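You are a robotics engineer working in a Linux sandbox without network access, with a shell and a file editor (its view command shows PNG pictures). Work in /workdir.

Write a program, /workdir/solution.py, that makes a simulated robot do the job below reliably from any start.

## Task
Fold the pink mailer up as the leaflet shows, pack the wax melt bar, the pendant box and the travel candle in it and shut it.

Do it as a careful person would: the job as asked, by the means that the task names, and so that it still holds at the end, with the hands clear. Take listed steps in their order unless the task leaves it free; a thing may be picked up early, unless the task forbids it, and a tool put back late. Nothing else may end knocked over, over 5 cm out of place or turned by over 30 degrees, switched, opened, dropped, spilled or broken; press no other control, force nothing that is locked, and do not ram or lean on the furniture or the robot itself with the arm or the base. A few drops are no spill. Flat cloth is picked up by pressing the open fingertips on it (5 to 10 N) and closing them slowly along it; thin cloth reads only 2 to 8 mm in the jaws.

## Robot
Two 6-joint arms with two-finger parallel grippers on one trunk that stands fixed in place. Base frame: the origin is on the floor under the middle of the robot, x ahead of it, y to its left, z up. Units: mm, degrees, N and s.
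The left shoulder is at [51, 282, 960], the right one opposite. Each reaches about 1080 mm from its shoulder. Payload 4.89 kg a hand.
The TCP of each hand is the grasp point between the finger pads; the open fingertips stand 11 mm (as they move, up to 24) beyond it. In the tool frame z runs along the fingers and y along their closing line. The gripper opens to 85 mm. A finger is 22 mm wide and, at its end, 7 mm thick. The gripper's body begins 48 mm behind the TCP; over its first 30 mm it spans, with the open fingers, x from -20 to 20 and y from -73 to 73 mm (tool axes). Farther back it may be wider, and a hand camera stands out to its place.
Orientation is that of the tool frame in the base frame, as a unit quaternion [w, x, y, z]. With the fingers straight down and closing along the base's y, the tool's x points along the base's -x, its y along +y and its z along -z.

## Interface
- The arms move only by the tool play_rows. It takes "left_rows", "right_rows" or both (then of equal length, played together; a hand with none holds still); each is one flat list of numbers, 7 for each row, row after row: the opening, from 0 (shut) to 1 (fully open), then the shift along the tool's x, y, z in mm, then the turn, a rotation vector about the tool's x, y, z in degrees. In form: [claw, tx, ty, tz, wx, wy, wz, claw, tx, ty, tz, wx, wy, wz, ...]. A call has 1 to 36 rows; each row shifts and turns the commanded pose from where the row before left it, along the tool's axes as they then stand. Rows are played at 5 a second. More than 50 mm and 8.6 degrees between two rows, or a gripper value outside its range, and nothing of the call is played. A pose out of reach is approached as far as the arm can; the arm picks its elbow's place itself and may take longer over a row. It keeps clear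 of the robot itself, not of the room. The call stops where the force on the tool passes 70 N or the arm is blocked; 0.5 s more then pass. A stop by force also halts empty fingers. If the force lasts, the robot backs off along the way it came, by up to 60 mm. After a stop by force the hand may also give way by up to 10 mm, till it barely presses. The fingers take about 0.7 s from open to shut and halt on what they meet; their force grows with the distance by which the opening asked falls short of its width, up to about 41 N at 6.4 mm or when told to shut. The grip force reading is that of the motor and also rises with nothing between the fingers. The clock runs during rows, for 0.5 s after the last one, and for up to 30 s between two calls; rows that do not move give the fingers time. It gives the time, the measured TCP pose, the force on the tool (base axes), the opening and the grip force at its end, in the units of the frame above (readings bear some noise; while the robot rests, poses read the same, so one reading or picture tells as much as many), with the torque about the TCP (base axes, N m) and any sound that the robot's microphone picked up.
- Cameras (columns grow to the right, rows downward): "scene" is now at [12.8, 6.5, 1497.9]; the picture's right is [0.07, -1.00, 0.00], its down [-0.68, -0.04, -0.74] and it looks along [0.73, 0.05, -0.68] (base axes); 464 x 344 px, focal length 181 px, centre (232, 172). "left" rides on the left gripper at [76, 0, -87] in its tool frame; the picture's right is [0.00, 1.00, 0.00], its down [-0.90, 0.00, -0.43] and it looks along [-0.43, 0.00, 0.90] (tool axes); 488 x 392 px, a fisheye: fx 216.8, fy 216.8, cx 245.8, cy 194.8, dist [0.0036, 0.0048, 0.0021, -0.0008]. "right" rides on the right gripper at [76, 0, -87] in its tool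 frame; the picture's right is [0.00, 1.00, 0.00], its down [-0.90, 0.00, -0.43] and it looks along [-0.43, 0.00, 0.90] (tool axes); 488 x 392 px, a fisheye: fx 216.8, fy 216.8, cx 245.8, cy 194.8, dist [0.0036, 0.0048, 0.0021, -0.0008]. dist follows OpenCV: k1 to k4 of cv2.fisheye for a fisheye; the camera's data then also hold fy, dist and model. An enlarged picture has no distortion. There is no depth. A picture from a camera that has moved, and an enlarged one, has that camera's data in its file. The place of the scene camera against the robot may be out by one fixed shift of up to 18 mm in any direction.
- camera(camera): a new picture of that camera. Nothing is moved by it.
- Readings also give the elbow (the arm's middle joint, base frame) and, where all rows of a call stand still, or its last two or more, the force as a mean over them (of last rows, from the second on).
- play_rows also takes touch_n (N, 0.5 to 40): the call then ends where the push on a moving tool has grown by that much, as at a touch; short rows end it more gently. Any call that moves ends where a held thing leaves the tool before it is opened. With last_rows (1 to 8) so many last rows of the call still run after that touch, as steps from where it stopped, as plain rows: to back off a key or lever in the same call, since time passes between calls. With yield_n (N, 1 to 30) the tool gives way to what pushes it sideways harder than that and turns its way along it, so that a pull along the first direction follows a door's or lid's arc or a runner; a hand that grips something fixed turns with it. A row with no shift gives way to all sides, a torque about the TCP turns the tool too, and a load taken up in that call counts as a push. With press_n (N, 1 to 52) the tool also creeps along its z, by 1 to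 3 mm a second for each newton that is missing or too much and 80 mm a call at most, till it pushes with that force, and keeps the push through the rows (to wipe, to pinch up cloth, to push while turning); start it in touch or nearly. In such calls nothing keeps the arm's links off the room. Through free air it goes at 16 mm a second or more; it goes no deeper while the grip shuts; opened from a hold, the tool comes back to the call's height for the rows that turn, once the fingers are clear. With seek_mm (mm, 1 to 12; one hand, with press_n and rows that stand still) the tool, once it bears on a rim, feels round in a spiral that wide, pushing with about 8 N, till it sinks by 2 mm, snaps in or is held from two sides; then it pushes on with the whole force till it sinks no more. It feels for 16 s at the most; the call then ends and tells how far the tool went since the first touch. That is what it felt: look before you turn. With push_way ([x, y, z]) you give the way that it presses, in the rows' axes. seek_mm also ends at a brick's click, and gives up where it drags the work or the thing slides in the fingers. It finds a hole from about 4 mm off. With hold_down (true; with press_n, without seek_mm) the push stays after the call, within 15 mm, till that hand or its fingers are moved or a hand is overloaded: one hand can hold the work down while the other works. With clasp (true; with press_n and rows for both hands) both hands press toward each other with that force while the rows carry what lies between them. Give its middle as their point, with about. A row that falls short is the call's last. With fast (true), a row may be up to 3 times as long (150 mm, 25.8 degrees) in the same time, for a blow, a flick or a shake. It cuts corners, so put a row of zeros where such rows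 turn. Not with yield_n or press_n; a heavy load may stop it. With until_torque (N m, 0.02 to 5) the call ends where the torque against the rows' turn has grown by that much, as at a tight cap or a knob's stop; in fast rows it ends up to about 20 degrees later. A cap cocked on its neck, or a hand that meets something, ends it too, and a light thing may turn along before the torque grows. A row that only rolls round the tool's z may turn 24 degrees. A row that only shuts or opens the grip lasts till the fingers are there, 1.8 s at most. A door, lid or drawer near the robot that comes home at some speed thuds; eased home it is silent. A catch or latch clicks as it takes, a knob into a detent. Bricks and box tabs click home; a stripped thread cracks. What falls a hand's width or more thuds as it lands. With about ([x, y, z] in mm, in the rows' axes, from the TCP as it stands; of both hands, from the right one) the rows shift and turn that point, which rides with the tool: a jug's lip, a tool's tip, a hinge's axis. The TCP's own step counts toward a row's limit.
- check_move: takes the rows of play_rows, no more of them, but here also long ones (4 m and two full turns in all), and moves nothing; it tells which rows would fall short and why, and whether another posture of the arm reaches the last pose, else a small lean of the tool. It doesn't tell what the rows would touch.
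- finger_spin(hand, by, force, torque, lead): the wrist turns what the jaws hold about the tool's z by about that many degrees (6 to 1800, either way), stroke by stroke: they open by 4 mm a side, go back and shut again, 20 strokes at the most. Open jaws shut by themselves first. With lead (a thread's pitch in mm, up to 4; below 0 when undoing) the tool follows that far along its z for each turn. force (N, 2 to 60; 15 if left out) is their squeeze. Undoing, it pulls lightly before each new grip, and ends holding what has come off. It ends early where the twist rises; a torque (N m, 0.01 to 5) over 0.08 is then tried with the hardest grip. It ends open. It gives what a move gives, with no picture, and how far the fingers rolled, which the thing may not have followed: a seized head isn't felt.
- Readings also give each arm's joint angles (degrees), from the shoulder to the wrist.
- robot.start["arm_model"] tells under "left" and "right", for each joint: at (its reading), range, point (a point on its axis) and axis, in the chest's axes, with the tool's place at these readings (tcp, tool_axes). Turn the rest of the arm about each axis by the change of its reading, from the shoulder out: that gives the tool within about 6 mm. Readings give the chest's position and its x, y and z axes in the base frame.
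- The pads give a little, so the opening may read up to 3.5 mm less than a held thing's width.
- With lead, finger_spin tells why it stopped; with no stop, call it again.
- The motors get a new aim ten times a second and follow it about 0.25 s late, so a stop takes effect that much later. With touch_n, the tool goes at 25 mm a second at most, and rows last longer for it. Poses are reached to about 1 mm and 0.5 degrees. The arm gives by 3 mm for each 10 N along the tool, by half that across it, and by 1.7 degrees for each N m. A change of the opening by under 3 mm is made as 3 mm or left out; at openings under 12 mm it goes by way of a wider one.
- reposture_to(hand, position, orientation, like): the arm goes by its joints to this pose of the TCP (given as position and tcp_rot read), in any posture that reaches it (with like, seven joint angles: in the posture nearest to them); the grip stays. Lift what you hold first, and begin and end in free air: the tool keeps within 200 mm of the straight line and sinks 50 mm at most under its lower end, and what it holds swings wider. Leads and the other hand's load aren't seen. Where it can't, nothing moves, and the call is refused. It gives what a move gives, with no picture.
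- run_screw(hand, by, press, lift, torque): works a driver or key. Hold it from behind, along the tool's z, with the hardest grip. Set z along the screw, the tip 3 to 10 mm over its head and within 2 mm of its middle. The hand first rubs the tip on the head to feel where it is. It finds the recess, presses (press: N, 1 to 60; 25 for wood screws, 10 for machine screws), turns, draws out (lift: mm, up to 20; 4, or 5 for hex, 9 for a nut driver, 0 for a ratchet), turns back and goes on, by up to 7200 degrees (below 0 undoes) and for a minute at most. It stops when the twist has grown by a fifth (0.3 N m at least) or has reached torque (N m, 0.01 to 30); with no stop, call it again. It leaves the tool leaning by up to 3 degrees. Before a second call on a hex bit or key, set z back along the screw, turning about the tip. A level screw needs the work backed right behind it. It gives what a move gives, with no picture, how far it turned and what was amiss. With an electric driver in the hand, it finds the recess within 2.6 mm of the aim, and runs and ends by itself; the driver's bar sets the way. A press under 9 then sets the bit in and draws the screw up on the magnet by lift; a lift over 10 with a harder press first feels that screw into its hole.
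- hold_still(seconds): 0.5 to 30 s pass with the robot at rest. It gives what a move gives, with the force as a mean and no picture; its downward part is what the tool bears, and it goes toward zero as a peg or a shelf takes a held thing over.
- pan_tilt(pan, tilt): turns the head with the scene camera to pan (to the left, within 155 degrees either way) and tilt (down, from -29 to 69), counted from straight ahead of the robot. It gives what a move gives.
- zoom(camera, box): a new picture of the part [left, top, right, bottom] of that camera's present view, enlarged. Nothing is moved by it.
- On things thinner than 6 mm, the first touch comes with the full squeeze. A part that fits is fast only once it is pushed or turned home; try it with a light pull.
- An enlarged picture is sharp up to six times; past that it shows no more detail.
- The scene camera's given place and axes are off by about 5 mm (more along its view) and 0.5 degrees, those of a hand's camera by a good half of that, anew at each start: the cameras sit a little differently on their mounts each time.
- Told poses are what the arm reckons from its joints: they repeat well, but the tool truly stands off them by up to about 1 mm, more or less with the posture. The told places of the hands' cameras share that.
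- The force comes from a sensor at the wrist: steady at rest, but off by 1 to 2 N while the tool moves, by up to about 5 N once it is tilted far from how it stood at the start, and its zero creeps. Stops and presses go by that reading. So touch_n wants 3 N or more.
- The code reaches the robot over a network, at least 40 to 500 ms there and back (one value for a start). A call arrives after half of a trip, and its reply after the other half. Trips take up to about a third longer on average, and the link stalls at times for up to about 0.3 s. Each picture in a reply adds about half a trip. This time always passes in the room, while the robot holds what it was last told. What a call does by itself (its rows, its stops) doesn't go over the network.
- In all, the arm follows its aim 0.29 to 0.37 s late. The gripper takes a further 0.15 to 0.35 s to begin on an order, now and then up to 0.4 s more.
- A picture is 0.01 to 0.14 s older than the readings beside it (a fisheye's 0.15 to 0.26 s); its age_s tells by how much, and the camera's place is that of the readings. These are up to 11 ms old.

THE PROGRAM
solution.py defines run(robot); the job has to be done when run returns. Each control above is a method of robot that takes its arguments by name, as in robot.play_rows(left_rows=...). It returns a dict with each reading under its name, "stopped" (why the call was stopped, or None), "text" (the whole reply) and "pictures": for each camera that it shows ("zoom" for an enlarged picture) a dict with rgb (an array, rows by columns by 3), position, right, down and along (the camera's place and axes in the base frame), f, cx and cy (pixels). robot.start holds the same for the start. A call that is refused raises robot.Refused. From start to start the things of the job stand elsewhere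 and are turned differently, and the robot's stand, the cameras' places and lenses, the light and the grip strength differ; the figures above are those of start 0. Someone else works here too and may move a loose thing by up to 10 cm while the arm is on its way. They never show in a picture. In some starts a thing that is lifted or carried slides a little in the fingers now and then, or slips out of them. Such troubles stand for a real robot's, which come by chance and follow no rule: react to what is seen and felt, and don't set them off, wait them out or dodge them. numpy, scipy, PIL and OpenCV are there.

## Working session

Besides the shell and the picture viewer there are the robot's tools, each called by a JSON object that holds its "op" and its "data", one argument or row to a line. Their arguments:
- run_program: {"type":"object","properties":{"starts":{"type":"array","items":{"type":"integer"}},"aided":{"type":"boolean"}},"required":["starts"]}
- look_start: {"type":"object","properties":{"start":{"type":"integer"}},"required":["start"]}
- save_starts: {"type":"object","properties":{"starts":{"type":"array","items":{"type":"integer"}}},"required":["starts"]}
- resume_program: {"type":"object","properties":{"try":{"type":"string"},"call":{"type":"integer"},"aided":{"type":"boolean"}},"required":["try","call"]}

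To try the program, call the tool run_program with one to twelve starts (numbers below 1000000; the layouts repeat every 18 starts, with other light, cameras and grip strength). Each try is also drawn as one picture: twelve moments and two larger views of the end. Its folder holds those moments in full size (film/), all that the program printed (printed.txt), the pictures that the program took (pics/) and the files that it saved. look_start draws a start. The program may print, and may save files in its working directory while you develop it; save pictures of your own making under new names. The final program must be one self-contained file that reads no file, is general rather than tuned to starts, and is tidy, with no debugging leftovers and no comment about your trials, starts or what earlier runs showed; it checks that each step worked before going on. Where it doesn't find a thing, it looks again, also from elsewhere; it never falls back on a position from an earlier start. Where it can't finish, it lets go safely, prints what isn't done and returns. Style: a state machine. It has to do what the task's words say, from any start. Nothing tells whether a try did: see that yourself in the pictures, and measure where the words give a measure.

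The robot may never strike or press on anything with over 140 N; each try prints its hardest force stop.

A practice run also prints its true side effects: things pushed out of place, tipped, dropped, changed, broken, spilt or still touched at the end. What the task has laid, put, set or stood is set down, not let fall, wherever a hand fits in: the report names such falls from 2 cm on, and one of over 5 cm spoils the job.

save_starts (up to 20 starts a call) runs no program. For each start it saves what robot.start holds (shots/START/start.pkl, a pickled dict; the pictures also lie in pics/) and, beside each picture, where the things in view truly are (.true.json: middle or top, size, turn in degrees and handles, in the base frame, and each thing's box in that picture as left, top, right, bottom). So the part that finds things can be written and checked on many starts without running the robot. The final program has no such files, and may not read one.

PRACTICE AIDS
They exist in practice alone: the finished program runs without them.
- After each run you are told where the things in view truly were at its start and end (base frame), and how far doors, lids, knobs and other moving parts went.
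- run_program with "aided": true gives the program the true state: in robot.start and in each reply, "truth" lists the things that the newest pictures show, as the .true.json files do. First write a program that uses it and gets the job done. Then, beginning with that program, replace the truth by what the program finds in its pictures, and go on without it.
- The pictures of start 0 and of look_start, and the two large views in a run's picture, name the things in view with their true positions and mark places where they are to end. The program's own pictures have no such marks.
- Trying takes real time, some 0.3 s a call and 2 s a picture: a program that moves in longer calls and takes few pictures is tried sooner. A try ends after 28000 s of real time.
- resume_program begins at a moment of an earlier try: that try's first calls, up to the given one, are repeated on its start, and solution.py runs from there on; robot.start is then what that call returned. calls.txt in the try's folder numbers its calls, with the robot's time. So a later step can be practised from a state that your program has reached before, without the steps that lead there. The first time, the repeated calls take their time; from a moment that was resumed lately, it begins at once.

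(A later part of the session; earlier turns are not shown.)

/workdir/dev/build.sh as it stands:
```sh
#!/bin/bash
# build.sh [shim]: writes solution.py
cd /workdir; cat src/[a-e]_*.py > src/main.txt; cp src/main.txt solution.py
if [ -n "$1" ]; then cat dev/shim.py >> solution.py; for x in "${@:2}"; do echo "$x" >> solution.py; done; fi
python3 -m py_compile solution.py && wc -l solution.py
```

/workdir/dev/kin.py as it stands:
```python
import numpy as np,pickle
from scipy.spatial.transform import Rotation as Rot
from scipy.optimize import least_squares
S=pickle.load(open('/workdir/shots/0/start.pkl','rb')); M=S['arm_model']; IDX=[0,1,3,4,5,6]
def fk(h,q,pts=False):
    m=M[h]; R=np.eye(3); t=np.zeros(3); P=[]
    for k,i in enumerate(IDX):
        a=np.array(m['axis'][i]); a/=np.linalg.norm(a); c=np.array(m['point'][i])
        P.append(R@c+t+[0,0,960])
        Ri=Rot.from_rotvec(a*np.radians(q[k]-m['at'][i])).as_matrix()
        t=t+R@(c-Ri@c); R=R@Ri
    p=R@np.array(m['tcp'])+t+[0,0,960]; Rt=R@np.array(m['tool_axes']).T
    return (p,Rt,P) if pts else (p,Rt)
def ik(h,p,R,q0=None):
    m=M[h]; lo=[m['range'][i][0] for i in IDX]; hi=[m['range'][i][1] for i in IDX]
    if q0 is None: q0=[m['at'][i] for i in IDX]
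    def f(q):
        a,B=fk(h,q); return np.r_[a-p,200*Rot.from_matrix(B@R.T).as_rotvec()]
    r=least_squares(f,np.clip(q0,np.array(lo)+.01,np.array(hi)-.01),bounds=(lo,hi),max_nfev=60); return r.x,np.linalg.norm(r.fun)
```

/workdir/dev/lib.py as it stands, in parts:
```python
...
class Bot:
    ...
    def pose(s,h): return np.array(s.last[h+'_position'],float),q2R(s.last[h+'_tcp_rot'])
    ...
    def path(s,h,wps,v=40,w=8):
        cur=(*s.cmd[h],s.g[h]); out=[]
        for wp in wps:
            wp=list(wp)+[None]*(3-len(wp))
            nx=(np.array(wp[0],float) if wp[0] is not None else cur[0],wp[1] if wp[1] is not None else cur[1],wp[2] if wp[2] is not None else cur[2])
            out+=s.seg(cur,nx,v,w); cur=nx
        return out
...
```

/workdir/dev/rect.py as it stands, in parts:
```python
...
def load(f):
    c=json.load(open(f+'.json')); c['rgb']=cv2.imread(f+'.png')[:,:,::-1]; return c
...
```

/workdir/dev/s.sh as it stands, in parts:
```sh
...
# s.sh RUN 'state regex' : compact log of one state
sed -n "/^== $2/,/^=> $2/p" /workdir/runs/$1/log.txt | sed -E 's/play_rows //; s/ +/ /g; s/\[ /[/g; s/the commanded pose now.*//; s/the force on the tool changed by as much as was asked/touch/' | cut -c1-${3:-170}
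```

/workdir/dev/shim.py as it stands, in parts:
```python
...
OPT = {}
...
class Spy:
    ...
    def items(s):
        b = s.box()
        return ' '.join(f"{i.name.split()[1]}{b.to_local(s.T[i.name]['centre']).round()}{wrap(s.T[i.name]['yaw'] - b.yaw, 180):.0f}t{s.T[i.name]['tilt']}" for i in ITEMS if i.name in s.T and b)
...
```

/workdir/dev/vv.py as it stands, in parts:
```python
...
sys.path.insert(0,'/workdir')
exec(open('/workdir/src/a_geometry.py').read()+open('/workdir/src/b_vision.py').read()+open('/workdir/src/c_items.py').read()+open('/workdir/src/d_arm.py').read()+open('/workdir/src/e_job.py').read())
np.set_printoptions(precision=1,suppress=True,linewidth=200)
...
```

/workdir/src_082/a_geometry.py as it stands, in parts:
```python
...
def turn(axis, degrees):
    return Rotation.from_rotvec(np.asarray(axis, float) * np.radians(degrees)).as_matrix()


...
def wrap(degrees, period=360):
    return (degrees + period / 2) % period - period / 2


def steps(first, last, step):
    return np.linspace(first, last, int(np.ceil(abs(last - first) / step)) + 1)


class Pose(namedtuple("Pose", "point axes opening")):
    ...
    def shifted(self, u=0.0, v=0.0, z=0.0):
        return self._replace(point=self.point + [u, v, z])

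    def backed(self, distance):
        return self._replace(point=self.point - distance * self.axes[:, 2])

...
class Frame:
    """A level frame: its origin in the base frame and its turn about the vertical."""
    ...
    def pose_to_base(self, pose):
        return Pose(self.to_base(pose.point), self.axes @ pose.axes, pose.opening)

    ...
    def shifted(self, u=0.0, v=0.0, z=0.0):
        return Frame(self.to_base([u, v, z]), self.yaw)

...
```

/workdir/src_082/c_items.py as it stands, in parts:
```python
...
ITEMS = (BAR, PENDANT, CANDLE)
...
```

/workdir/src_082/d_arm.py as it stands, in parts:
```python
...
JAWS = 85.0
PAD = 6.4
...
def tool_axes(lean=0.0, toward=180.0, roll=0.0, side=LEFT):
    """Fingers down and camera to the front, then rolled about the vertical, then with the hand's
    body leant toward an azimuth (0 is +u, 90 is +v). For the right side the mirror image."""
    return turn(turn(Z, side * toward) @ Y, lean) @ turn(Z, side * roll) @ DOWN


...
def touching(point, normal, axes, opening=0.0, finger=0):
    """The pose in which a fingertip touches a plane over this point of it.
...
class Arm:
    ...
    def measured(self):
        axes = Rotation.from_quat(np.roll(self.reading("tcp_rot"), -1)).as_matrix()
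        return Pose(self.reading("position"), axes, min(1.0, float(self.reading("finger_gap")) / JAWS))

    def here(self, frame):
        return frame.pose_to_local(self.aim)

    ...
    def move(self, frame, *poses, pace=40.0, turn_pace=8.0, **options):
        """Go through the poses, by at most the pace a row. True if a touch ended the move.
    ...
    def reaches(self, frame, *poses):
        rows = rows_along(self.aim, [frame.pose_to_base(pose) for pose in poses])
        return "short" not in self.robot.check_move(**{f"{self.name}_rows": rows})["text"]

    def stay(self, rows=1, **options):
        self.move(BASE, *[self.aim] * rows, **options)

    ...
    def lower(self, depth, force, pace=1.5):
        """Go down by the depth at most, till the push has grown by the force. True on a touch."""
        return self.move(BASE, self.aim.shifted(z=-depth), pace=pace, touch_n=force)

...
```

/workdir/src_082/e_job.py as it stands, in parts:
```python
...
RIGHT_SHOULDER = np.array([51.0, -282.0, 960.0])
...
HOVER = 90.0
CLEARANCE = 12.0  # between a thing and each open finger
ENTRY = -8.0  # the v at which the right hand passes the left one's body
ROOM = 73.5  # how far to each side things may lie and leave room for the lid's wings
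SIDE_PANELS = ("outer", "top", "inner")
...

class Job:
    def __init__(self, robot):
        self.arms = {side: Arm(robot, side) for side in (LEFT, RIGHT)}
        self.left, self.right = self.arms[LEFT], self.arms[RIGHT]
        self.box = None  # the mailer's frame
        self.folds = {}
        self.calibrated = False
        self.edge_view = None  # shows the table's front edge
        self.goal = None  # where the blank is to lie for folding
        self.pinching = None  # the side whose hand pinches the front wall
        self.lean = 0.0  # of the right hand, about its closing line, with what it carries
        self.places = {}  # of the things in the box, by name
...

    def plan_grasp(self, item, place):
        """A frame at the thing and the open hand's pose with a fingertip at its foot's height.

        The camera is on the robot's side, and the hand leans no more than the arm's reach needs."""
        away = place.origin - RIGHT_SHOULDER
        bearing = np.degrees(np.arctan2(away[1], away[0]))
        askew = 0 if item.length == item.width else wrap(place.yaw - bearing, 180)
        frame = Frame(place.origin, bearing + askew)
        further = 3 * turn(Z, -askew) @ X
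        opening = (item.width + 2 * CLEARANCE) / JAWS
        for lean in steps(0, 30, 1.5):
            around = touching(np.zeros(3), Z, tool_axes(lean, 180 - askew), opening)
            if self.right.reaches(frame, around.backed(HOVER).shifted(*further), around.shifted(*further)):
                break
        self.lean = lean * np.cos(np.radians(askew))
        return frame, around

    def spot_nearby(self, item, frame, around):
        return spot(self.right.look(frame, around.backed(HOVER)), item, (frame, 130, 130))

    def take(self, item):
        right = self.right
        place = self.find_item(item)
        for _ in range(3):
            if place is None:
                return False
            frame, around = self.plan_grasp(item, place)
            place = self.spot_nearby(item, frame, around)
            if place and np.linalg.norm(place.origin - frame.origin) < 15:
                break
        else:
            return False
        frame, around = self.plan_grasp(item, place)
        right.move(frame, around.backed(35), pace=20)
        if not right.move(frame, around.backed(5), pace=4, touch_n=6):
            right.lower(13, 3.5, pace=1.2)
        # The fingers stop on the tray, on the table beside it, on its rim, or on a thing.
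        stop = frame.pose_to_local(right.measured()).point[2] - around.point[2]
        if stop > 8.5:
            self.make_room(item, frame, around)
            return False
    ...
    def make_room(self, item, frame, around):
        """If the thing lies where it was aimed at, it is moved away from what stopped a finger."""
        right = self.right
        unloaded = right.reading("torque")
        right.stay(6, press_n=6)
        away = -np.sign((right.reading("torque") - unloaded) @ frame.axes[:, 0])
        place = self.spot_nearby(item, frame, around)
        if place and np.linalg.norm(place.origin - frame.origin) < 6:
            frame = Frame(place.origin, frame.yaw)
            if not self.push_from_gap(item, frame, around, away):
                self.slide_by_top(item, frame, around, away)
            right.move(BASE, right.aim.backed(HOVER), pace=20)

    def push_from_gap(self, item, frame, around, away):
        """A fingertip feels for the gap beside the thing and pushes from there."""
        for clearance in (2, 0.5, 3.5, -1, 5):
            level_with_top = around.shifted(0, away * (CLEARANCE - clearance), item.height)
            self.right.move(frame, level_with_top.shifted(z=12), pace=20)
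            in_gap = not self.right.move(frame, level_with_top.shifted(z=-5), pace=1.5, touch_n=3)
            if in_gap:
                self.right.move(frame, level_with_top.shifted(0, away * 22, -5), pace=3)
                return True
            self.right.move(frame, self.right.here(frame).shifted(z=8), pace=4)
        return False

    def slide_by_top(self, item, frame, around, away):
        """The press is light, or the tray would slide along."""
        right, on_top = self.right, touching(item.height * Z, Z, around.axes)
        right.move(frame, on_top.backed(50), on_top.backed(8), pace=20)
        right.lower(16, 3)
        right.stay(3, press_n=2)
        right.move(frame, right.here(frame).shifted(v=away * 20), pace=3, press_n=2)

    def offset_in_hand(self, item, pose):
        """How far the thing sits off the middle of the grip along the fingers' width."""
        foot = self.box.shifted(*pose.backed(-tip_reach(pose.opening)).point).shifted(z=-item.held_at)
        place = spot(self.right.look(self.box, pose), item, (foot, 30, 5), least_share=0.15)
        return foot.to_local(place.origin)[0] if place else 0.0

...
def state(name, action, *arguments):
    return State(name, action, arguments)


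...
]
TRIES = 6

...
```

```bash
cd /workdir; cat dev/s.sh; sed -n '/^== take the travel/,/^== fold the right wing/p' runs/084_start5247/log.txt | grep -v -E 'search|align|check_move' | sed -E 's/melt\[[^]]*\][-0-9]*t[0-9]* box\[[^]]*\][-0-9]*t[0-9]* //; s/play_rows //' | cut -c1-180 | head -60
cat > /tmp/p.py <<'E'
import glob,json,os,sys,numpy as np
from PIL import Image, ImageDraw
pics=sorted(glob.glob('/workdir/runs/083_start5247/pics/*_left.png'))
sel=pics[-4:]
out=Image.new('RGB',(488*3,392))
for k,p in enumerate(sel[1:]):
    out.paste(Image.open(p).crop((124,70,368,266)).resize((488,392),Image.BICUBIC),(488*k,0)); ImageDraw.Draw(out).text((488*k+3,3),os.path.basename(p),fill=(255,0,0))
out.save('/workdir/view/b.png')
E
python3 /tmp/p.py
```

```text
#!/bin/bash
# s.sh RUN 'state regex' : compact log of one state
sed -n "/^== $2/,/^=> $2/p" /workdir/runs/$1/log.txt | sed -E 's/play_rows //; s/ +/ /g; s/\[ /[/g; s/the commanded pose now.*//; s/the force on the tool changed by as much as was asked/touch/' | cut -c1-${3:-170}
== take the travel candle (after call 225)
  226 616s r 14r tips[ 130.2 -340.1  228.6] F[-0.7 -0.7 -0.1] gap 84.7 grip 0  | candle[ 280. -261.   12.]-8t0
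  227 616s camera  | candle[ 280. -261.   12.]-8t0
  228 616s camera  | candle[ 280. -261.   12.]-8t0
  238 622s r 7r tips[ 261.4 -265.6   95.3] F[-0.5 -0.7 -0.1] gap 74.8 grip 0  | candle[ 280. -261.   12.]-8t0
  239 622s camera  | candle[ 280. -261.   12.]-8t0
  249 627s r 3r tips[ 274.1 -262.9   40.4] F[-0.1  0.   1.1] gap 74.8 grip 0  | candle[ 237. -317.   12.]-7t0
  250 629s r 8r tips[ 279.8 -261.8   11.2] F[-0.4 -0.7  1.2] gap 74.8 grip 0 touch_n=6 | candle[ 237. -317.   12.]-7t0
  251 631s r 11r tips[ 280.4 -262.     7.2] F[ 0.5 -0.1  2.6] gap 75.1 grip 1 touch_n=3.5 | candle[ 237. -317.   12.]-7t0 stopped in row 7 (right hand): the force on the tool chang
  252 633s r 1r tips[ 279.3 -262.2   19.3] F[0.2 0.  0.4] gap 74.8 grip 0  | candle[ 237. -317.   12.]-7t0
  253 634s r 1r tips[ 280.6 -262.2   11.9] F[ 0.2 -0.7  0.3] gap 46.9 grip 0  | candle[ 237. -317.   12.]-7t0
  254 636s r 2r tips[ 280.6 -262.2   11.9] F[ 0.3 -0.5  0.6] gap 46.9 grip 0  | candle[ 237. -317.   12.]-7t0
  255 637s r 1r tips[ 278.9 -262.6   19.2] F[ 0.  -0.6  0.2] gap 74.8 grip 0  | candle[ 237. -317.   12.]-7t0
  256 639s r 2r tips[ 262.1 -265.6   94.4] F[-0.4 -0.6  0.8] gap 74.8 grip 0  | candle[ 237. -317.   12.]-7t0
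=> take the travel candle: False 639s real 2000 candle[ 237. -317.   12.]-7t0 box [694. 168.] 0 z741 t0 err [ 0.6  0.7 -0.1] 0.1
== take the travel candle (after call 256)
  257 641s r 7r tips[ 129.7 -340.4  229.5] F[0.3 0.  0.3] gap 84.7 grip 0  | candle[ 237. -317.   12.]-7t0
  258 641s camera  | candle[ 237. -317.   12.]-7t0
  260 644s r 7r tips[ 237.5 -316.8   93.9] F[-0.1 -0.4  0. ] gap 74.8 grip 0  | candle[ 237. -317.   12.]-7t0
  261 644s camera  | candle[ 237. -317.   12.]-7t0
  263 647s r 3r tips[ 237.5 -318.5   38.8] F[-0.5 -0.5  0.4] gap 74.8 grip 0  | candle[ 237. -317.   12.]-7t0
  264 649s r 8r tips[ 237.5 -318.2    9.3] F[-0.3 -0.4  0.2] gap 74.8 grip 0 touch_n=6 | candle[ 237. -317.   12.]-7t0
  265 652s r 11r tips[ 237.2 -318.3    4.6] F[-0.3 -0.7  0.4] gap 74.8 grip 0 touch_n=3.5 | candle[ 237. -317.   12.]-7t0 stopped in row 8 (right hand): the force on the tool chang
  266 653s r 1r tips[ 238.1 -318.4   16.2] F[-0.3 -0.2  0.6] gap 74.8 grip 0  | candle[ 237. -317.   12.]-7t0
  267 655s r 1r tips[ 238.1 -318.6   10.2] F[ 0.4 -0.4  2. ] gap 50.7 grip 19  | candle[ 238. -318.   13.]-7t0
  268 656s r 2r tips[ 238.1 -318.6   10.2] F[ 0.6 -0.8  1.8] gap 50.7 grip 18  | candle[ 238. -318.   13.]-7t0
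  269 658s r 4r tips[ 237.6 -318.7   44. ] F[-0.1 -0.5 -1. ] gap 50.7 grip 18  | candle[ 237. -318.   46.]-7t0
=> take the travel candle: True 658s real 2069 candle[ 237. -318.   46.]-7t0 box [694. 168.] 0 z741 t0 err [ 0.6  0.7 -0.1] 0.1
== lay the travel candle in (after call 269)
  270 660s r 10r tips[ 118.5 -274.1   42.6] F[ 0.  -0.4 -0.3] gap 46.9 grip 0  | candle[ 162. -298.    8.]-23t0 stopped in row 6 (right hand): the held thing left the tool; the com
  271 662s r 3r tips[ 118.3 -274.2  143.3] F[-0.4 -0.5 -0.1] gap 46.9 grip 0  | candle[ 162. -298.    8.]-23t0
  272 665s r 14r tips[  10.  -105.9  229.2] F[-0.1 -0.2  0.4] gap 0.0 grip 31  | candle[ 162. -298.    8.]-23t0
  273 665s camera  | candle[ 162. -298.    8.]-23t0
=> lay the travel candle in: take the travel candle 665s real 2097 candle[ 162. -298.    8.]-23t0 box [694. 168.] 0 z741 t0 err [ 1.1  0.7 -0.1] 0.1
== take the travel candle (after call 273)
  274 670s r 14r tips[ 130.3 -339.8  230.7] F[0.1 0.  0.8] gap 85.3 grip 0  | candle[ 162. -298.    8.]-23t0
  275 670s camera  | candle[ 162. -298.    8.]-23t0
  277 673s r 6r tips[ 160.6 -299.9   93.4] F[-0.7 -0.4  0.1] gap 75.1 grip 0  | candle[ 162. -298.    8.]-23t0
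  278 673s camera  | candle[ 162. -298.    8.]-23t0
  279 673s camera  | candle[ 162. -298.    8.]-23t0
  280 673s camera  | candle[ 162. -298.    8.]-23t0
  282 676s r 3r tips[ 160.4 -299.2   39.5] F[-0.6 -0.4  0.4] gap 75.1 grip 0  | candle[ 162. -298.    8.]-23t0
  283 679s r 8r tips[ 160.7 -299.5    8.8] F[-0.2 -1.   0.1] gap 75.1 grip 0 touch_n=6 | candle[ 162. -298.    8.]-23t0
  284 682s r 11r tips[ 160.4 -298.9    0.9] F[-0.6 -0.3  0.6] gap 75.1 grip 0 touch_n=3.5 | candle[ 162. -298.    8.]-23t0 stopped in row 10 (right hand): the force on the tool cha
  285 683s r 1r tips[ 161.1 -300.2   13.3] F[-0.3 -0.3 -0.1] gap 75.1 grip 0  | candle[ 162. -298.    8.]-23t0
  286 684s r 1r tips[ 160.2 -300.5    6.2] F[-0.5 -0.7 -0.1] gap 50.7 grip 17  | candle[ 162. -299.    9.]-23t0
  287 686s r 2r tips[ 160.2 -300.4    6.3] F[-0.9 -0.3 -0.4] gap 50.7 grip 18  | candle[ 162. -299.    9.]-23t0
  288 688s r 4r tips[ 160.7 -300.7   39.2] F[ 0.  -0.4  0. ] gap 45.2 grip 0  | candle[ 162. -300.    8.]-22t0 stopped in row 4 (right hand): the held thing left the tool; the comm
  289 689s r 1r tips[ 160.5 -300.9   46.3] F[ 0.1 -0.6 -0.1] gap 75.1 grip 0  | candle[ 162. -300.    8.]-22t0
  290 690s r 2r tips[ 160.1 -300.    94.3] F[-0.4 -0.1  0.3] gap 75.1 grip 0  | candle[ 162. -300.    8.]-22t0
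=> take the travel candle: False 690s real 2202 candle[ 162. -300.    8.]-22t0 box [694. 168.] 0 z741 t0 err [ 1.1  0.7 -0.1] 0.1
== take the travel candle (after call 290)
  291 692s r 6r tips[ 130.3 -340.   230.2] F[-0.5 -0.2 -0.6] gap 85.3 grip 0  | candle[ 162. -300.    8.]-22t0
  292 692s camera  | candle[ 162. -300.    8.]-22t0
  294 695s r 6r tips[ 160.1 -301.7   93.8] F[-0.3 -0.6 -0.2] gap 75.1 grip 0  | candle[ 162. -300.    8.]-22t0
  295 695s camera  | candle[ 162. -300.    8.]-22t0
  297 698s r 3r tips[ 161.  -302.    39.5] F[ 0.  -0.7 -0.1] gap 75.1 grip 0  | candle[ 162. -300.    8.]-22t0
  298 700s r 8r tips[ 160.7 -302.6    8.7] F[-0.1 -0.7  0.1] gap 75.1 grip 0 touch_n=6 | candle[ 162. -300.    8.]-22t0
  299 703s r 11r tips[ 160.3 -302.1    0.9] F[-0.3 -0.3 -0.1] gap 75.1 grip 0 touch_n=3.5 | candle[ 162. -300.    8.]-22t0 stopped in row 11 (right hand): the force on the tool cha
  300 704s r 1r tips[ 161.3 -302.2   13.1] F[ 0.4 -0.6 -0.3] gap 75.1 grip 0  | candle[ 162. -300.    8.]-22t0
```

View /workdir/view/b.png

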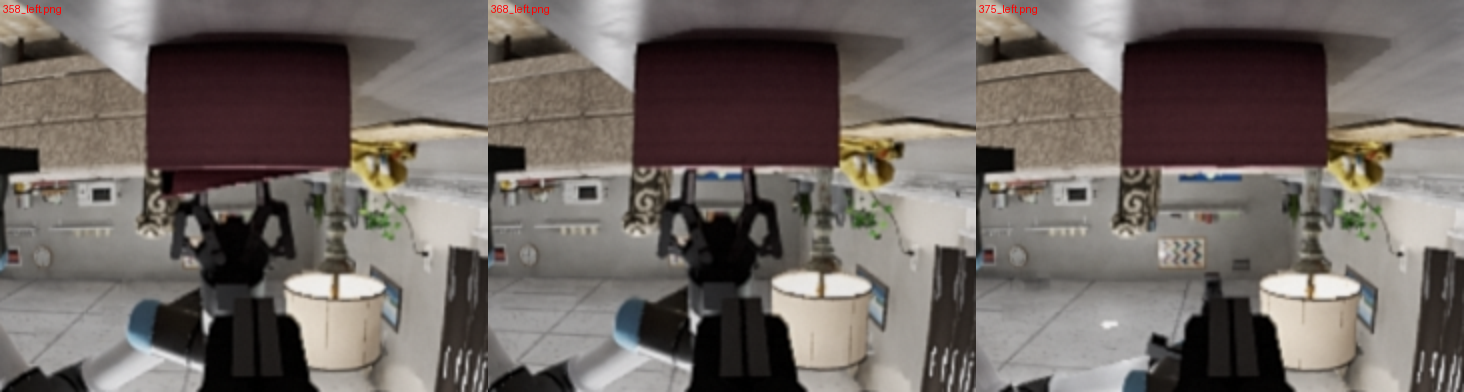

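```bash
cd /workdir; cat > /tmp/r5266.py <<'E'
def setup(job):
    job.right.aim=job.right.measured(); job.left.aim=job.left.measured()
OPT.update(resume='/workdir/runs/084_start5266/s167.pkl',first='take the wax melt bar',last='take the wax melt bar',setup=setup)
E
dev/build.sh shim "$(cat /tmp/r5266.py)" "TRIES=1"
```

```text
1555 solution.py
```

{"op": "resume_program", "data": {
  "try": "083_start5266",
  "call": 194,
  "aided": true
}}

```text
start 5266: the program ran to its end; ended at 562 s after 36 calls; force stops 0; side effects: none; picture: runs/085_start5266/film.png
truly, at the start (base frame, mm): pink mailer middle [768.0, 226.0, 741.0], turned -123.0 degrees; wax melt bar middle [986.0, -119.0, 752.0], turned -78.0 degrees; pink mailer inside top [771.0, 224.0, 743.0], turned -123.0 degrees; pendant box middle [902.0, -133.0, 752.0], turned -85.0 degrees; travel candle middle [819.0, -146.0, 752.0], turned -75.0 degrees; pink mailer front wall middle [694.0, 274.0, 741.0], turned to 0.0 degrees (shut 90.0, open 0.0); pink mailer right front ear middle [633.0, 179.0, 741.0], turned to -0.0 degrees (shut 90.0, open 0.0); pink mailer left front ear middle [758.0, 369.0, 741.0], turned to -0.0 degrees (shut 90.0, open 0.0); pink mailer right outer wall middle [698.0, 120.0, 741.0], turned to -0.0 degrees (shut 90.0, open 0.0); pink mailer right wall top middle [678.0, 89.0, 741.0], turned to 0.0 degrees (shut 90.0, open 0.0); pink mailer right inner wall middle [658.0, 58.0, 741.0], turned to 0.0 degrees (shut 90.0, open 0.0); pink mailer left outer wall middle [838.0, 333.0, 741.0], turned to -0.0 degrees (shut 90.0, open 0.0); pink mailer left wall top middle [858.0, 364.0, 741.0], turned to 0.0 degrees (shut 90.0, open 0.0); pink mailer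 back wall middle [842.0, 178.0, 741.0], turned to -0.0 degrees (shut 90.0, open 0.0); pink mailer right back ear middle [778.0, 84.0, 741.0], turned to 0.0 degrees (shut 90.0, open 0.0); pink mailer left inner wall middle [878.0, 395.0, 741.0], turned to 0.0 degrees (shut 90.0, open 0.0)
truly, at the end (base frame, mm): pink mailer middle [694.0, 169.0, 741.0], turned -90.0 degrees; wax melt bar middle [965.0, -141.0, 752.0], turned -78.0 degrees; pink mailer inside top [698.0, 169.0, 743.0], turned -90.0 degrees; pendant box middle [902.0, -133.0, 752.0], turned -85.0 degrees; travel candle middle [819.0, -146.0, 752.0], turned -75.0 degrees; pink mailer left lid wing middle [760.0, 276.0, 860.0], turned to 0.0 degrees (shut 90.0, open 0.0); pink mailer left wall top middle [694.0, 259.0, 810.0], turned to 87.1 degrees (shut 90.0, open 0.0); pink mailer left outer wall middle [694.0, 262.0, 776.0], turned to 89.6 degrees (shut 90.0, open 0.0); pink mailer left inner wall middle [694.0, 255.0, 776.0], turned to 92.3 degrees (shut 90.0, open 0.0); pink mailer left front ear middle [664.0, 259.0, 774.0], turned to 89.5 degrees (shut 90.0, open 0.0); pink mailer left back ear middle [725.0, 259.0, 774.0], turned to 89.5 degrees (shut 90.0, open 0.0); pink mailer lid middle [760.0, 169.0, 861.0], turned to -12.4 degrees (shut 90.0, open 0.0); pink mailer tuck flap middle [778.0, 169.0, 941.0], turned to -0.1 degrees (shut 90.0, open 0.0); pink mailer front wall middle [640.0, 169.0, 775.0], turned to 89.9 degrees (shut 90.0, open 0.0); pink mailer back wall middle [749.0, 169.0, 776.0], turned to 89.7 degrees (shut 90.0, open 0.0); order tray middle [903.0, -133.0, 745.0], turned -81.0 degrees
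truly, parts that move: pink mailer front wall turns from 90 (shut) to 0 (open) degrees: 0 at the start, -3.1 to 89.9 on the way, 89.9 at the end; pink mailer right front ear turns from 90 (shut) to 0 (open) degrees: -0 at the start, -0 to 154.5 on the way, 89.5 at the end; pink mailer left front ear turns from 90 (shut) to 0 (open) degrees: -0 at the start, -0 to 153.2 on the way, 89.5 at the end; pink mailer right outer wall turns from 90 (shut) to 0 (open) degrees: -0 at the start, -0.1 to 90.4 on the way, 89.6 at the end; pink mailer right wall top turns from 90 (shut) to 0 (open) degrees: 0 at the start, 0 to 99.3 on the way, 88.2 at the end; pink mailer right inner wall turns from 90 (shut) to 0 (open) degrees: 0 at the start, 0 to 108.9 on the way, 91.2 at the end; pink mailer left outer wall turns from 90 (shut) to 0 (open) degrees: -0 at the start, -0.1 to 90.4 on the way, 89.6 at the end; pink mailer left wall top turns from 90 (shut) to 0 (open) degrees: 0 at the start, 0 to 99.4 on the way, 87.1 at the end
Did not manage to take the wax melt bar (try 1).
Not done: take the wax melt bar.
```

```bash
cd /workdir; ls -d runs/085*; sed -E 's/play_rows //; s/ +/ /g; s/ candle\[[^]]*\][-0-9]*t[0-9]*//' runs/085*/log.txt | cut -c1-290
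```

```text
runs/085_start5266
== take the wax melt bar (after call 167)
 168 513s r 12r tips[ 130.2 -339.7 230.4] F[ 0.3 -0.5 -0.2] gap 84.9 grip 0 | melt[ 271. -310. 12.]-78t0 box[ 209. -302. 12.]-85t0
 169 513s camera | melt[ 271. -310. 12.]-78t0 box[ 209. -302. 12.]-85t0
 170 513s camera | melt[ 271. -310. 12.]-78t0 box[ 209. -302. 12.]-85t0
 search [ 957.5 -143.3 744.5] -78 score 0.84
 align [ 963. -141.2 744.7] -74.5 moved [5.5 2.2 0.2] share 0.86
 175 513s check_move | melt[ 270. -310. 12.]-78t0 box[ 208. -302. 12.]-85t0 every row is in reach
 176 518s r 12r tips[ 258.9 -308.9 97.9] F[ 0.3 -0.2 0.1] gap 66.7 grip 0 | melt[ 271. -310. 12.]-78t0 box[ 209. -302. 12.]-85t0
 177 518s camera | melt[ 271. -310. 12.]-78t0 box[ 209. -302. 12.]-85t0
 search [ 965.4 -140.5 744.5] -81 score 0.91
 align [ 964.7 -142.4 744.3] -76.4 moved [-0.8 -1.9 -0.2] share 0.71
 182 518s check_move | melt[ 271. -310. 12.]-78t0 box[ 209. -302. 12.]-85t0 every row is in reach
 183 521s r 3r tips[ 266. -309.7 43.8] F[-0.2 -0.8 -0.1] gap 67.2 grip 0 | melt[ 271. -310. 12.]-78t0 box[ 209. -302. 12.]-85t0
 184 524s r 8r tips[ 268. -309.1 23. ] F[0.8 0.4 1.9] gap 67.2 grip 0 touch_n=6 | melt[ 271. -310. 12.]-78t0 box[ 208. -302. 12.]-85t0 stopped in row 8 (right hand): the force on the tool changed by as much as was asked; the commanded pose now lies on the row's line, as far along as the to
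 185 526s r 6r tips[ 267.5 -309.1 22.9] F[-0.7 0.2 5.9] gap 68.1 grip 2 press_n=6 | melt[ 271. -310. 12.]-78t0 box[ 208. -302. 12.]-85t0
 186 528s r 4r tips[ 260. -310.6 96.5] F[ 0. -0.3 -0.7] gap 67.2 grip 0 | melt[ 271. -310. 12.]-78t0 box[ 208. -302. 12.]-85t0
 187 528s camera | melt[ 271. -310. 12.]-78t0 box[ 208. -302. 12.]-85t0
 search [ 964.7 -142.4 744.5] -76 score 0.89
 align [ 965.3 -142.4 744.6] -77.1 moved [ 0.6 -0. 0.1] share 0.70
 188 530s r 4r tips[ 273.9 -308.9 50.6] F[ 0.1 -0.4 -0.1] gap 66.7 grip 0 | melt[ 271. -310. 12.]-78t0 box[ 208. -302. 12.]-85t0 right hand out of reach, approached as far as the arm can: row 4 (row 4: joint 3 at its end (1 is at the shoulder); short by 16.0 mm and 0.0 degrees)
 SHORT [-6.1 -2.4 14.4]
 189 536s r 22r tips[ 276.2 -307.2 19.2] F[ 0.4 0.3 -0.6] gap 66.7 grip 0 touch_n=3 | melt[ 271. -310. 12.]-78t0 box[ 208. -302. 12.]-85t0
 190 537s r 9r tips[ 276.3 -307.2 19.3] F[ 0.2 0.3 -0.8] gap 66.7 grip 0 | melt[ 271. -310. 12.]-78t0 box[ 208. -302. 12.]-85t0 right hand out of reach, approached as far as the arm can: row 1 (row 1: joint 3 at its end (1 is at the shoulder); short by 4.0 mm and 0.0 degrees)
 SHORT [-25.1 -5.8 0.1]
 191 538s r 8r tips[ 276.9 -307.2 19.3] F[-0.1 -0.1 -0.3] gap 66.7 grip 0 | melt[ 270. -310. 12.]-78t0 box[ 207. -302. 12.]-85t0 right hand out of reach, approached as far as the arm can: row 1 (row 1: joint 3 at its end (1 is at the shoulder); short by 5.0 mm and 0.0 degrees)
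 SHORT [-24.5 -5.8 0.1]
 192 540s r 7r tips[ 277.9 -307.5 19. ] F[-0.9 -0.4 0.3] gap 66.7 grip 0 | melt[ 270. -310. 12.]-78t0 box[ 207. -302. 12.]-85t0 right hand out of reach, approached as far as the arm can: row 1 (row 1: joint 3 at its end (1 is at the shoulder); short by 7.0 mm and 0.0 degrees)
 SHORT [-23.7 -6.1 -0.2]
 193 541s r 6r tips[ 277.9 -307.4 19. ] F[-0.5 -0.4 0.2] gap 66.7 grip 0 | melt[ 270. -310. 12.]-78t0 box[ 207. -302. 12.]-85t0 right hand out of reach, approached as far as the arm can: row 1 (row 1: joint 3 at its end (1 is at the shoulder); short by 10.0 mm and 1.0 degrees)
 SHORT [-23.7 -6. -0.2]
 194 542s r 5r tips[ 278.6 -307.5 18.9] F[-0.3 -0.1 0. ] gap 66.7 grip 0 | melt[ 270. -310. 12.]-78t0 box[ 207. -302. 12.]-85t0 right hand out of reach, approached as far as the arm can: row 1 (row 1: joint 3 at its end (1 is at the shoulder); short by 13.0 mm and 1.0 degrees)
 SHORT [-23. -6.2 -0.3]
 195 543s r 4r tips[ 278.6 -307.5 19. ] F[-0.3 -0.1 -0.1] gap 66.7 grip 0 | melt[ 270. -310. 12.]-78t0 box[ 207. -302. 12.]-85t0 right hand out of reach, approached as far as the arm can: row 1 (row 1: joint 3 at its end (1 is at the shoulder); short by 15.0 mm and 1.0 degrees)
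 SHORT [-23. -6.2 -0.2]
 196 544s r 3r tips[ 278.6 -307.5 19. ] F[-0.4 -0.2 0.1] gap 66.7 grip 0 | melt[ 270. -310. 12.]-78t0 box[ 207. -302. 12.]-85t0 right hand out of reach, approached as far as the arm can: row 1 (row 1: joint 3 at its end (1 is at the shoulder); short by 18.0 mm and 1.0 degrees)
 SHORT [-23. -6.2 -0.2]
 197 545s r 2r tips[ 279.1 -306.4 19.3] F[0.1 0. 0. ] gap 66.7 grip 0 | melt[ 270. -310. 12.]-78t0 box[ 207. -302. 12.]-85t0 right hand out of reach, approached as far as the arm can: row 1 (row 1: joint 3 at its end (1 is at the shoulder); short by 21.0 mm and 1.0 degrees)
 SHORT [-22.5 -5.1 0.1]
 198 546s r 1r tips[ 279.6 -306.9 18.5] F[0. 0. 0.1] gap 66.7 grip 0 | melt[ 270. -310. 12.]-78t0 box[ 207. -302. 12.]-85t0 right hand out of reach, approached as far as the arm can: row 1 (row 1: joint 3 at its end (1 is at the shoulder); short by 23.0 mm and 1.0 degrees)
 SHORT [-22. -5.6 -0.7]
 199 548s r 5r tips[ 268.5 -309.3 108.1] F[ 0.6 -0.3 -0.4] gap 67.2 grip 0 | melt[ 270. -310. 12.]-78t0 box[ 207. -302. 12.]-85t0
=> take the wax melt bar: False 548s real 91 melt[ 270. -310. 12.]-78t0 box[ 207. -302. 12.]-85t0 box [695. 169.] 0 z742 t0 err [ 1.7 -0.9 0.5] -0.3
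 200 554s l 1r tips[-17.1 100.1 67.9] F[-1.2 1.2 8.4] gap 70.8 grip 1 | melt[ 271. -310. 12.]-78t0 box[ 208. -302. 12.]-85t0
 201 557s l 9r tips[-17. 133.5 147.9] F[-0.4 0.4 -0.1] gap 69.7 grip 0 | melt[ 271. -310. 12.]-78t0 box[ 208. -302. 12.]-85t0
 202 559s r 1r tips[ 266.6 -309.6 115.1] F[-0.1 -0.5 -1.1] gap 84.9 grip 0 | melt[ 271. -310. 12.]-78t0 box[ 208. -302. 12.]-85t0
 203 562s r 9r tips[ 254.8 -311.4 193.5] F[ 0.4 -0.4 -0.7] gap 85.1 grip 0 | melt[ 271. -310. 12.]-78t0 box[ 208. -302. 12.]-85t0 right hand out of reach, approached as far as the arm can: row 9 (row 9: joint 3 at its end (1 is at the shoulder); short by 11.0 mm and 0.0 degrees)
 SHORT [ -1.2 0.5 -11. ]
LFE=90 LBE=90 F=90 B=90 LO=90 LT=87 RT=88? LI=92 lid=-12 melt[ 271. -310. 12.]-78t0 box[ 208. -302. 12.]-85t0
```

```bash
cd /workdir; cat > /tmp/mv.py <<'E'
import glob,re,numpy as np
for f in sorted(glob.glob('/workdir/runs/*/log.txt')):
    last={}; state=''
    for l in open(f):
        if l.startswith('=='): state=l[3:40].strip()
        if not state.startswith('take'): last={}; continue
        m=re.match(r'\s+\d+ \d+s play_rows r .*?tips\[\s*([-\d.]+)\s+([-\d.]+)\s+([-\d.]+)',l)
        now={n:(np.array([float(a),float(b),float(c)]),int(y)) for n,a,b,c,y in re.findall(r'(melt|box|candle)\[\s*([-\d.]+)\s+([-\d.]+)\s+([-\d.]+)\s*\]([-\d]+)t',l)}
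        for n,(p,y) in now.items():
            if n in last and m and float(m.group(3))>25 and np.linalg.norm((p-last[n][0])[:2])>20 and p[2]<16 and last[n][0][2]<16:
                print(f.split('/')[3],n,last[n][0],'->',p,'d',(p-last[n][0])[:2],round(np.linalg.norm(p-last[n][0])),'yaw',last[n][1],y,'tipz',m.group(3))
        last.update(now)
E
python3 /tmp/mv.py
cat > /tmp/lean.py <<'E'
import sys,json; sys.path.insert(0,'/workdir/dev')
import kin
exec(open('/workdir/src/main.txt').read())
def need(item,place,further):
    away=place.origin-RIGHT_SHOULDER; bearing=np.degrees(np.arctan2(away[1],away[0]))
    askew=0 if item.length==item.width else wrap(place.yaw-bearing,180)
    frame=Frame(place.origin,bearing+askew); f=further*turn(Z,-askew)@X; op=(item.width+24)/85
    for lean in steps(0,45,1.5):
        around=touching(np.zeros(3),Z,tool_axes(lean,180-askew),op); ok=True
        for p in (around.backed(90).shifted(*f),around.shifted(*f)):
            p=frame.pose_to_base(p); ok&=kin.ik('right',p.point,p.axes)[1]<1
        if ok: break
    return lean,askew
for K in range(18):
    T={}
    for n in('scene','left','right'):
        for t in json.load(open(f'/workdir/shots/{K}/pics/000_{n}.true.json'))['things']: T[t['name']]=t
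    s=f'{K:2d} '
    for it in ITEMS:
        if it.name not in T: s+=' ?'; continue
        t=T[it.name]; pl=Frame([*t['centre'][:2],744],t['yaw'])
        r=[need(it,pl,f) for f in (3,33)]
        s+=f"| {it.name.split()[1]} d{np.linalg.norm((pl.origin-RIGHT_SHOULDER)[:2]):.0f} ask{r[0][1]:.0f} lean {r[0][0]:.0f}/{r[1][0]:.0f} "
    print(s,flush=True)
E
OMP_NUM_THREADS=1 python3 /tmp/lean.py
```

```text
041_start75 melt [ 197. -261.   12.] -> [ 176. -283.   12.] d [-21. -22.] 30 yaw -81 -81 tipz 38.8
043_start186 box [  75. -305.   12.] -> [ 123. -286.   12.] d [48. 19.] 52 yaw 85 86 tipz 39.4
043_start205 melt [ 166. -347.   12.] -> [ 147. -323.   12.] d [-19.  24.] 31 yaw -87 -86 tipz 38.9
043_start307 candle [ 177. -395.   12.] -> [ 119. -431.   12.] d [-58. -36.] 68 yaw -67 -68 tipz 39.4
047_start400 candle [   0. -330.   12.] -> [  49. -352.   12.] d [ 49. -22.] 54 yaw -87 -87 tipz 39.1
047_start521 box [ 122. -288.   12.] -> [  72. -270.   12.] d [-50.  18.] 53 yaw 71 71 tipz 39.6
068_start2121 melt [ 278. -409.   12.] -> [ 293. -382.   12.] d [15. 27.] 31 yaw -87 -87 tipz 41.1
068_start3004 melt [  85. -423.   12.] -> [  98. -395.   12.] d [13. 28.] 31 yaw 9 10 tipz 39.
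081_start4030 candle [  66. -254.   12.] -> [  83. -304.   12.] d [ 17. -50.] 53 yaw 12 14 tipz 39.5
081_start4109 box [ 147. -284.   12.] -> [ 125. -305.   12.] d [-22. -21.] 30 yaw -73 -73 tipz 39.4
084_start5247 candle [ 280. -261.   12.] -> [ 237. -317.   12.] d [-43. -56.] 71 yaw -8 -7 tipz 40.4
 0 | melt d965 ask-78 lean 14/21 | box d880 ask-84 lean 0/2 | candle d797 ask0 lean 0/0 
 1 | melt d659 ask-71 lean 0/0 | box d741 ask-79 lean 0/0 | candle d823 ask0 lean 0/0 
 2 | melt d724 ask18 lean 0/0 | box d708 ask4 lean 0/0 | candle d701 ask0 lean 0/0 
 3 | melt d862 ask86 lean 0/3 | box d778 ask78 lean 0/0 | candle d694 ask0 lean 0/0 
 4 | melt d821 ask82 lean 0/0 | box d737 ask74 lean 0/0 | candle d654 ask0 lean 0/0 
 5 | melt d893 ask-79 lean 3/8 | box d810 ask-85 lean 0/0 | candle d725 ask0 lean 0/0 
 6 | melt d818 ask82 lean 0/0 | box d734 ask74 lean 0/0 | candle d651 ask0 lean 0/0 
 7 | melt d816 ask86 lean 0/0 | box d731 ask78 lean 0/0 | candle d648 ask0 lean 0/0 
 8 | melt d915 ask-8 lean 9/16 | box d902 ask-10 lean 4/10 | candle d897 ask0 lean 2/6 
 9 | melt d881 ask-13 lean 0/2 | box d908 ask-25 lean 3/8 | candle d942 ask0 lean 12/20 
10 | melt d949 ask-88 lean 12/20 | box d864 ask85 lean 0/2 | candle d780 ask0 lean 0/0 
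11 | melt d702 ask20 lean 0/0 | box d682 ask7 lean 0/0 | candle d673 ask0 lean 0/0 
12 | melt d733 ask21 lean 0/0 | box d713 ask7 lean 0/0 | candle d702 ask0 lean 0/0 
13 | melt d700 ask-1 lean 0/0 | box d699 ask-1 lean 0/0 | candle d709 ask0 lean 0/0 
14 | melt d929 ask-22 lean 8/15 | box d897 ask-24 lean 0/6 | candle d872 ask0 lean 0/0 
15 | melt d923 ask-90 lean 3/9 | box d838 ask83 lean 0/0 | candle d753 ask0 lean 0/0 
16 | melt d729 ask7 lean 0/0 | box d727 ask-7 lean 0/0 | candle d736 ask0 lean 0/0 
17 | melt d707 ask63 lean 0/0 | box d781 ask59 lean 0/0 | candle d858 ask0 lean 0/0 
```

```bash
cd /workdir; python3 - <<'E'
p='src/e_job.py'; s=open(p).read()
a=s.index('    def plan_grasp(self'); b=s.index('    def spot_nearby(')
s=s[:a]+'''    def plan_grasp(self, item, place):
        """A frame at the thing, turned so that the camera is on the robot's side; the hand's pose."""
        askew = 0 if item.length == item.width else wrap(place.yaw - bearing(place), 180)
        frame = Frame(place.origin, bearing(place) + askew)
        return frame, self.open_around(item, frame)

    def open_around(self, item, frame, aside=0.0):
        """The open hand with a fingertip at the height of the thing's foot.

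        It leans no more than the arm needs to reach there, and also so far aside from there."""
        askew = frame.yaw - bearing(frame)
        further = 3 * turn(Z, -askew) @ X
        opening = (item.width + 2 * CLEARANCE) / JAWS
        for lean in steps(0, 30, 1.5):
            around = touching(np.zeros(3), Z, tool_axes(lean, 180 - askew), opening)
            furthest = around.shifted(*further)
            if self.right.reaches(frame, furthest.backed(HOVER), furthest, furthest.shifted(v=aside)):
                break
        self.lean = lean * np.cos(np.radians(askew))
        return around

'''+s[b:]
s=s.replace('''        frame, around = self.plan_grasp(item, place)
        right.move(frame, around.backed(35), pace=20)
''','''        frame, around = self.plan_grasp(item, place)
        rise = around.axes[2, 1] * (item.width + PAD)
        if abs(rise) > item.height - 3:  # so far off that the upper finger would pass over it
            self.slide_by_top(item, frame, around, -12 * np.sign(rise))
            return False
        right.move(frame, around.backed(35), pace=20)
''')
a=s.index('            frame = Frame(place.origin, frame.yaw)\n'); b=s.index('    def offset_in_hand(')
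s=s[:a]+'''            frame = Frame(place.origin, frame.yaw)
            around = self.open_around(item, frame, away * (CLEARANCE + SHOVE))
            if not self.push_from_gap(item, frame, around, away):
                self.slide_by_top(item, frame, around, away * SHOVE)

    def push_from_gap(self, item, frame, around, away):
        """A fingertip feels for the gap beside the thing and pushes from there."""
        right = self.right
        for clearance in (2, 0.5, 3.5, -1, 5):
            beside = item.height * Z - away * (item.width / 2 + clearance + PAD / 2) * Y
            level_with_top = touching(beside, Z, around.axes, around.opening, -away)
            right.move(frame, level_with_top.shifted(z=12), pace=20)
            if not right.move(frame, level_with_top.shifted(z=-5), pace=1.5, touch_n=3):
                right.move(frame, level_with_top.shifted(0, away * (clearance + SHOVE), -5), pace=3)
                right.move(frame, right.here(frame).shifted(0, -away * 2, 20), around.backed(HOVER), pace=20)
                return True
            right.move(frame, right.here(frame).shifted(z=8), pace=4)
        return False

    def slide_by_top(self, item, frame, around, shift):
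        """The press is light, or the tray would slide along."""
        right, on_top = self.right, touching(item.height * Z, Z, around.axes)
        right.move(frame, on_top.backed(50), on_top.backed(8), pace=20)
        right.lower(16, 3)
        right.stay(3, press_n=2)
        right.move(frame, right.here(frame).shifted(v=shift), pace=3, press_n=2)
        right.move(frame, on_top.shifted(v=shift).backed(HOVER), pace=20)

'''+s[b:]
s=s.replace('''CLEARANCE = 12.0  # between a thing and each open finger
''','''CLEARANCE = 12.0  # between a thing and each open finger
SHOVE = 20.0  # how far a thing is moved off a neighbour
''')
s=s.replace('''

class Job:
''','''

def bearing(place):
    """The direction in which a place lies from the right shoulder."""
    x, y, _ = place.origin - RIGHT_SHOULDER
    return np.degrees(np.arctan2(y, x))


class Job:
''')
s=s.replace('TRIES = 6','TRIES = 8')
open(p,'w').write(s)
E
diff src_082/e_job.py src/e_job.py | grep -c '^[<>]'; awk 'length>110' src/e_job.py
cat >> /tmp/r5266.py <<'E'
OPT['last']='push the wax melt bar aside'
E
dev/build.sh shim "$(cat /tmp/r5266.py)"
```

```text
56
1573 solution.py
```

{"op": "resume_program", "data": {
  "try": "083_start5266",
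  "call": 194,
  "aided": true
}}

```text
start 5266: the program ran to its end; ended at 610 s after 78 calls; force stops 0; side effects: order mailer left roll is still touched; picture: runs/086_start5266/film.png
truly, at the start (base frame, mm): pink mailer middle [768.0, 226.0, 741.0], turned -123.0 degrees; wax melt bar middle [986.0, -119.0, 752.0], turned -78.0 degrees; pink mailer inside top [771.0, 224.0, 743.0], turned -123.0 degrees; pendant box middle [902.0, -133.0, 752.0], turned -85.0 degrees; travel candle middle [819.0, -146.0, 752.0], turned -75.0 degrees; pink mailer front wall middle [694.0, 274.0, 741.0], turned to 0.0 degrees (shut 90.0, open 0.0); pink mailer right front ear middle [633.0, 179.0, 741.0], turned to -0.0 degrees (shut 90.0, open 0.0); pink mailer left front ear middle [758.0, 369.0, 741.0], turned to -0.0 degrees (shut 90.0, open 0.0); pink mailer right outer wall middle [698.0, 120.0, 741.0], turned to -0.0 degrees (shut 90.0, open 0.0); pink mailer right wall top middle [678.0, 89.0, 741.0], turned to 0.0 degrees (shut 90.0, open 0.0); pink mailer right inner wall middle [658.0, 58.0, 741.0], turned to 0.0 degrees (shut 90.0, open 0.0); pink mailer left outer wall middle [838.0, 333.0, 741.0], turned to -0.0 degrees (shut 90.0, open 0.0); pink mailer left wall top middle [858.0, 364.0, 741.0], turned to 0.0 degrees (shut 90.0, open 0.0); pink mailer back wall middle [842.0, 178.0, 741.0], turned to -0.0 degrees (shut 90.0, open 0.0); pink mailer right back ear middle [778.0, 84.0, 741.0], turned to 0.0 degrees (shut 90.0, open 0.0); pink mailer left inner wall middle [878.0, 395.0, 741.0], turned to 0.0 degrees (shut 90.0, open 0.0)
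truly, at the end (base frame, mm): pink mailer middle [695.0, 169.0, 741.0], turned -90.0 degrees; wax melt bar middle [702.0, 117.0, 751.0], turned 0.0 degrees; pink mailer inside top [699.0, 169.0, 743.0], turned -90.0 degrees; pendant box middle [902.0, -133.0, 752.0], turned -85.0 degrees; travel candle middle [819.0, -146.0, 752.0], turned -75.0 degrees; pink mailer left wall top middle [694.0, 259.0, 810.0], turned to 87.1 degrees (shut 90.0, open 0.0); pink mailer left outer wall middle [694.0, 263.0, 776.0], turned to 90.0 degrees (shut 90.0, open 0.0); pink mailer left inner wall middle [694.0, 255.0, 776.0], turned to 92.2 degrees (shut 90.0, open 0.0); pink mailer left back ear middle [724.0, 259.0, 774.0], turned to 89.8 degrees (shut 90.0, open 0.0); pink mailer left lid wing middle [760.0, 277.0, 860.0], turned to 0.0 degrees (shut 90.0, open 0.0); pink mailer front wall middle [641.0, 169.0, 775.0], turned to 89.9 degrees (shut 90.0, open 0.0); pink mailer back wall middle [749.0, 169.0, 776.0], turned to 89.7 degrees (shut 90.0, open 0.0); pink mailer lid middle [760.0, 170.0, 861.0], turned to -12.3 degrees (shut 90.0, open 0.0); pink mailer tuck flap middle [779.0, 170.0, 941.0], turned to -0.1 degrees (shut 90.0, open 0.0); pink mailer right lid wing middle [761.0, 62.0, 860.0], turned to 0.0 degrees (shut 90.0, open 0.0); pink mailer right wall top middle [695.0, 79.0, 810.0], turned to 88.1 degrees (shut 90.0, open 0.0)
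truly, parts that move: pink mailer front wall turns from 90 (shut) to 0 (open) degrees: 0 at the start, 0 to 89.9 on the way, 89.9 at the end; pink mailer right front ear turns from 90 (shut) to 0 (open) degrees: -0 at the start, -0 to 89.5 on the way, 89.5 at the end; pink mailer left front ear turns from 90 (shut) to 0 (open) degrees: -0 at the start, -0 to 89.5 on the way, 89.5 at the end; pink mailer right outer wall turns from 90 (shut) to 0 (open) degrees: -0 at the start, -0 to 89.6 on the way, 89.6 at the end; pink mailer right wall top turns from 90 (shut) to 0 (open) degrees: 0 at the start, 0 to 88.2 on the way, 88.1 at the end; pink mailer right inner wall turns from 90 (shut) to 0 (open) degrees: 0 at the start, 0 to 91.3 on the way, 91.3 at the end; pink mailer left outer wall turns from 90 (shut) to 0 (open) degrees: -0 at the start, -0 to 90 on the way, 90 at the end; pink mailer left wall top turns from 90 (shut) to 0 (open) degrees: 0 at the start, 0 to 87.1 on the way, 87.1 at the end
Did not manage to take the wax melt bar (try 1).
The mailer is folded, packed and shut.
```

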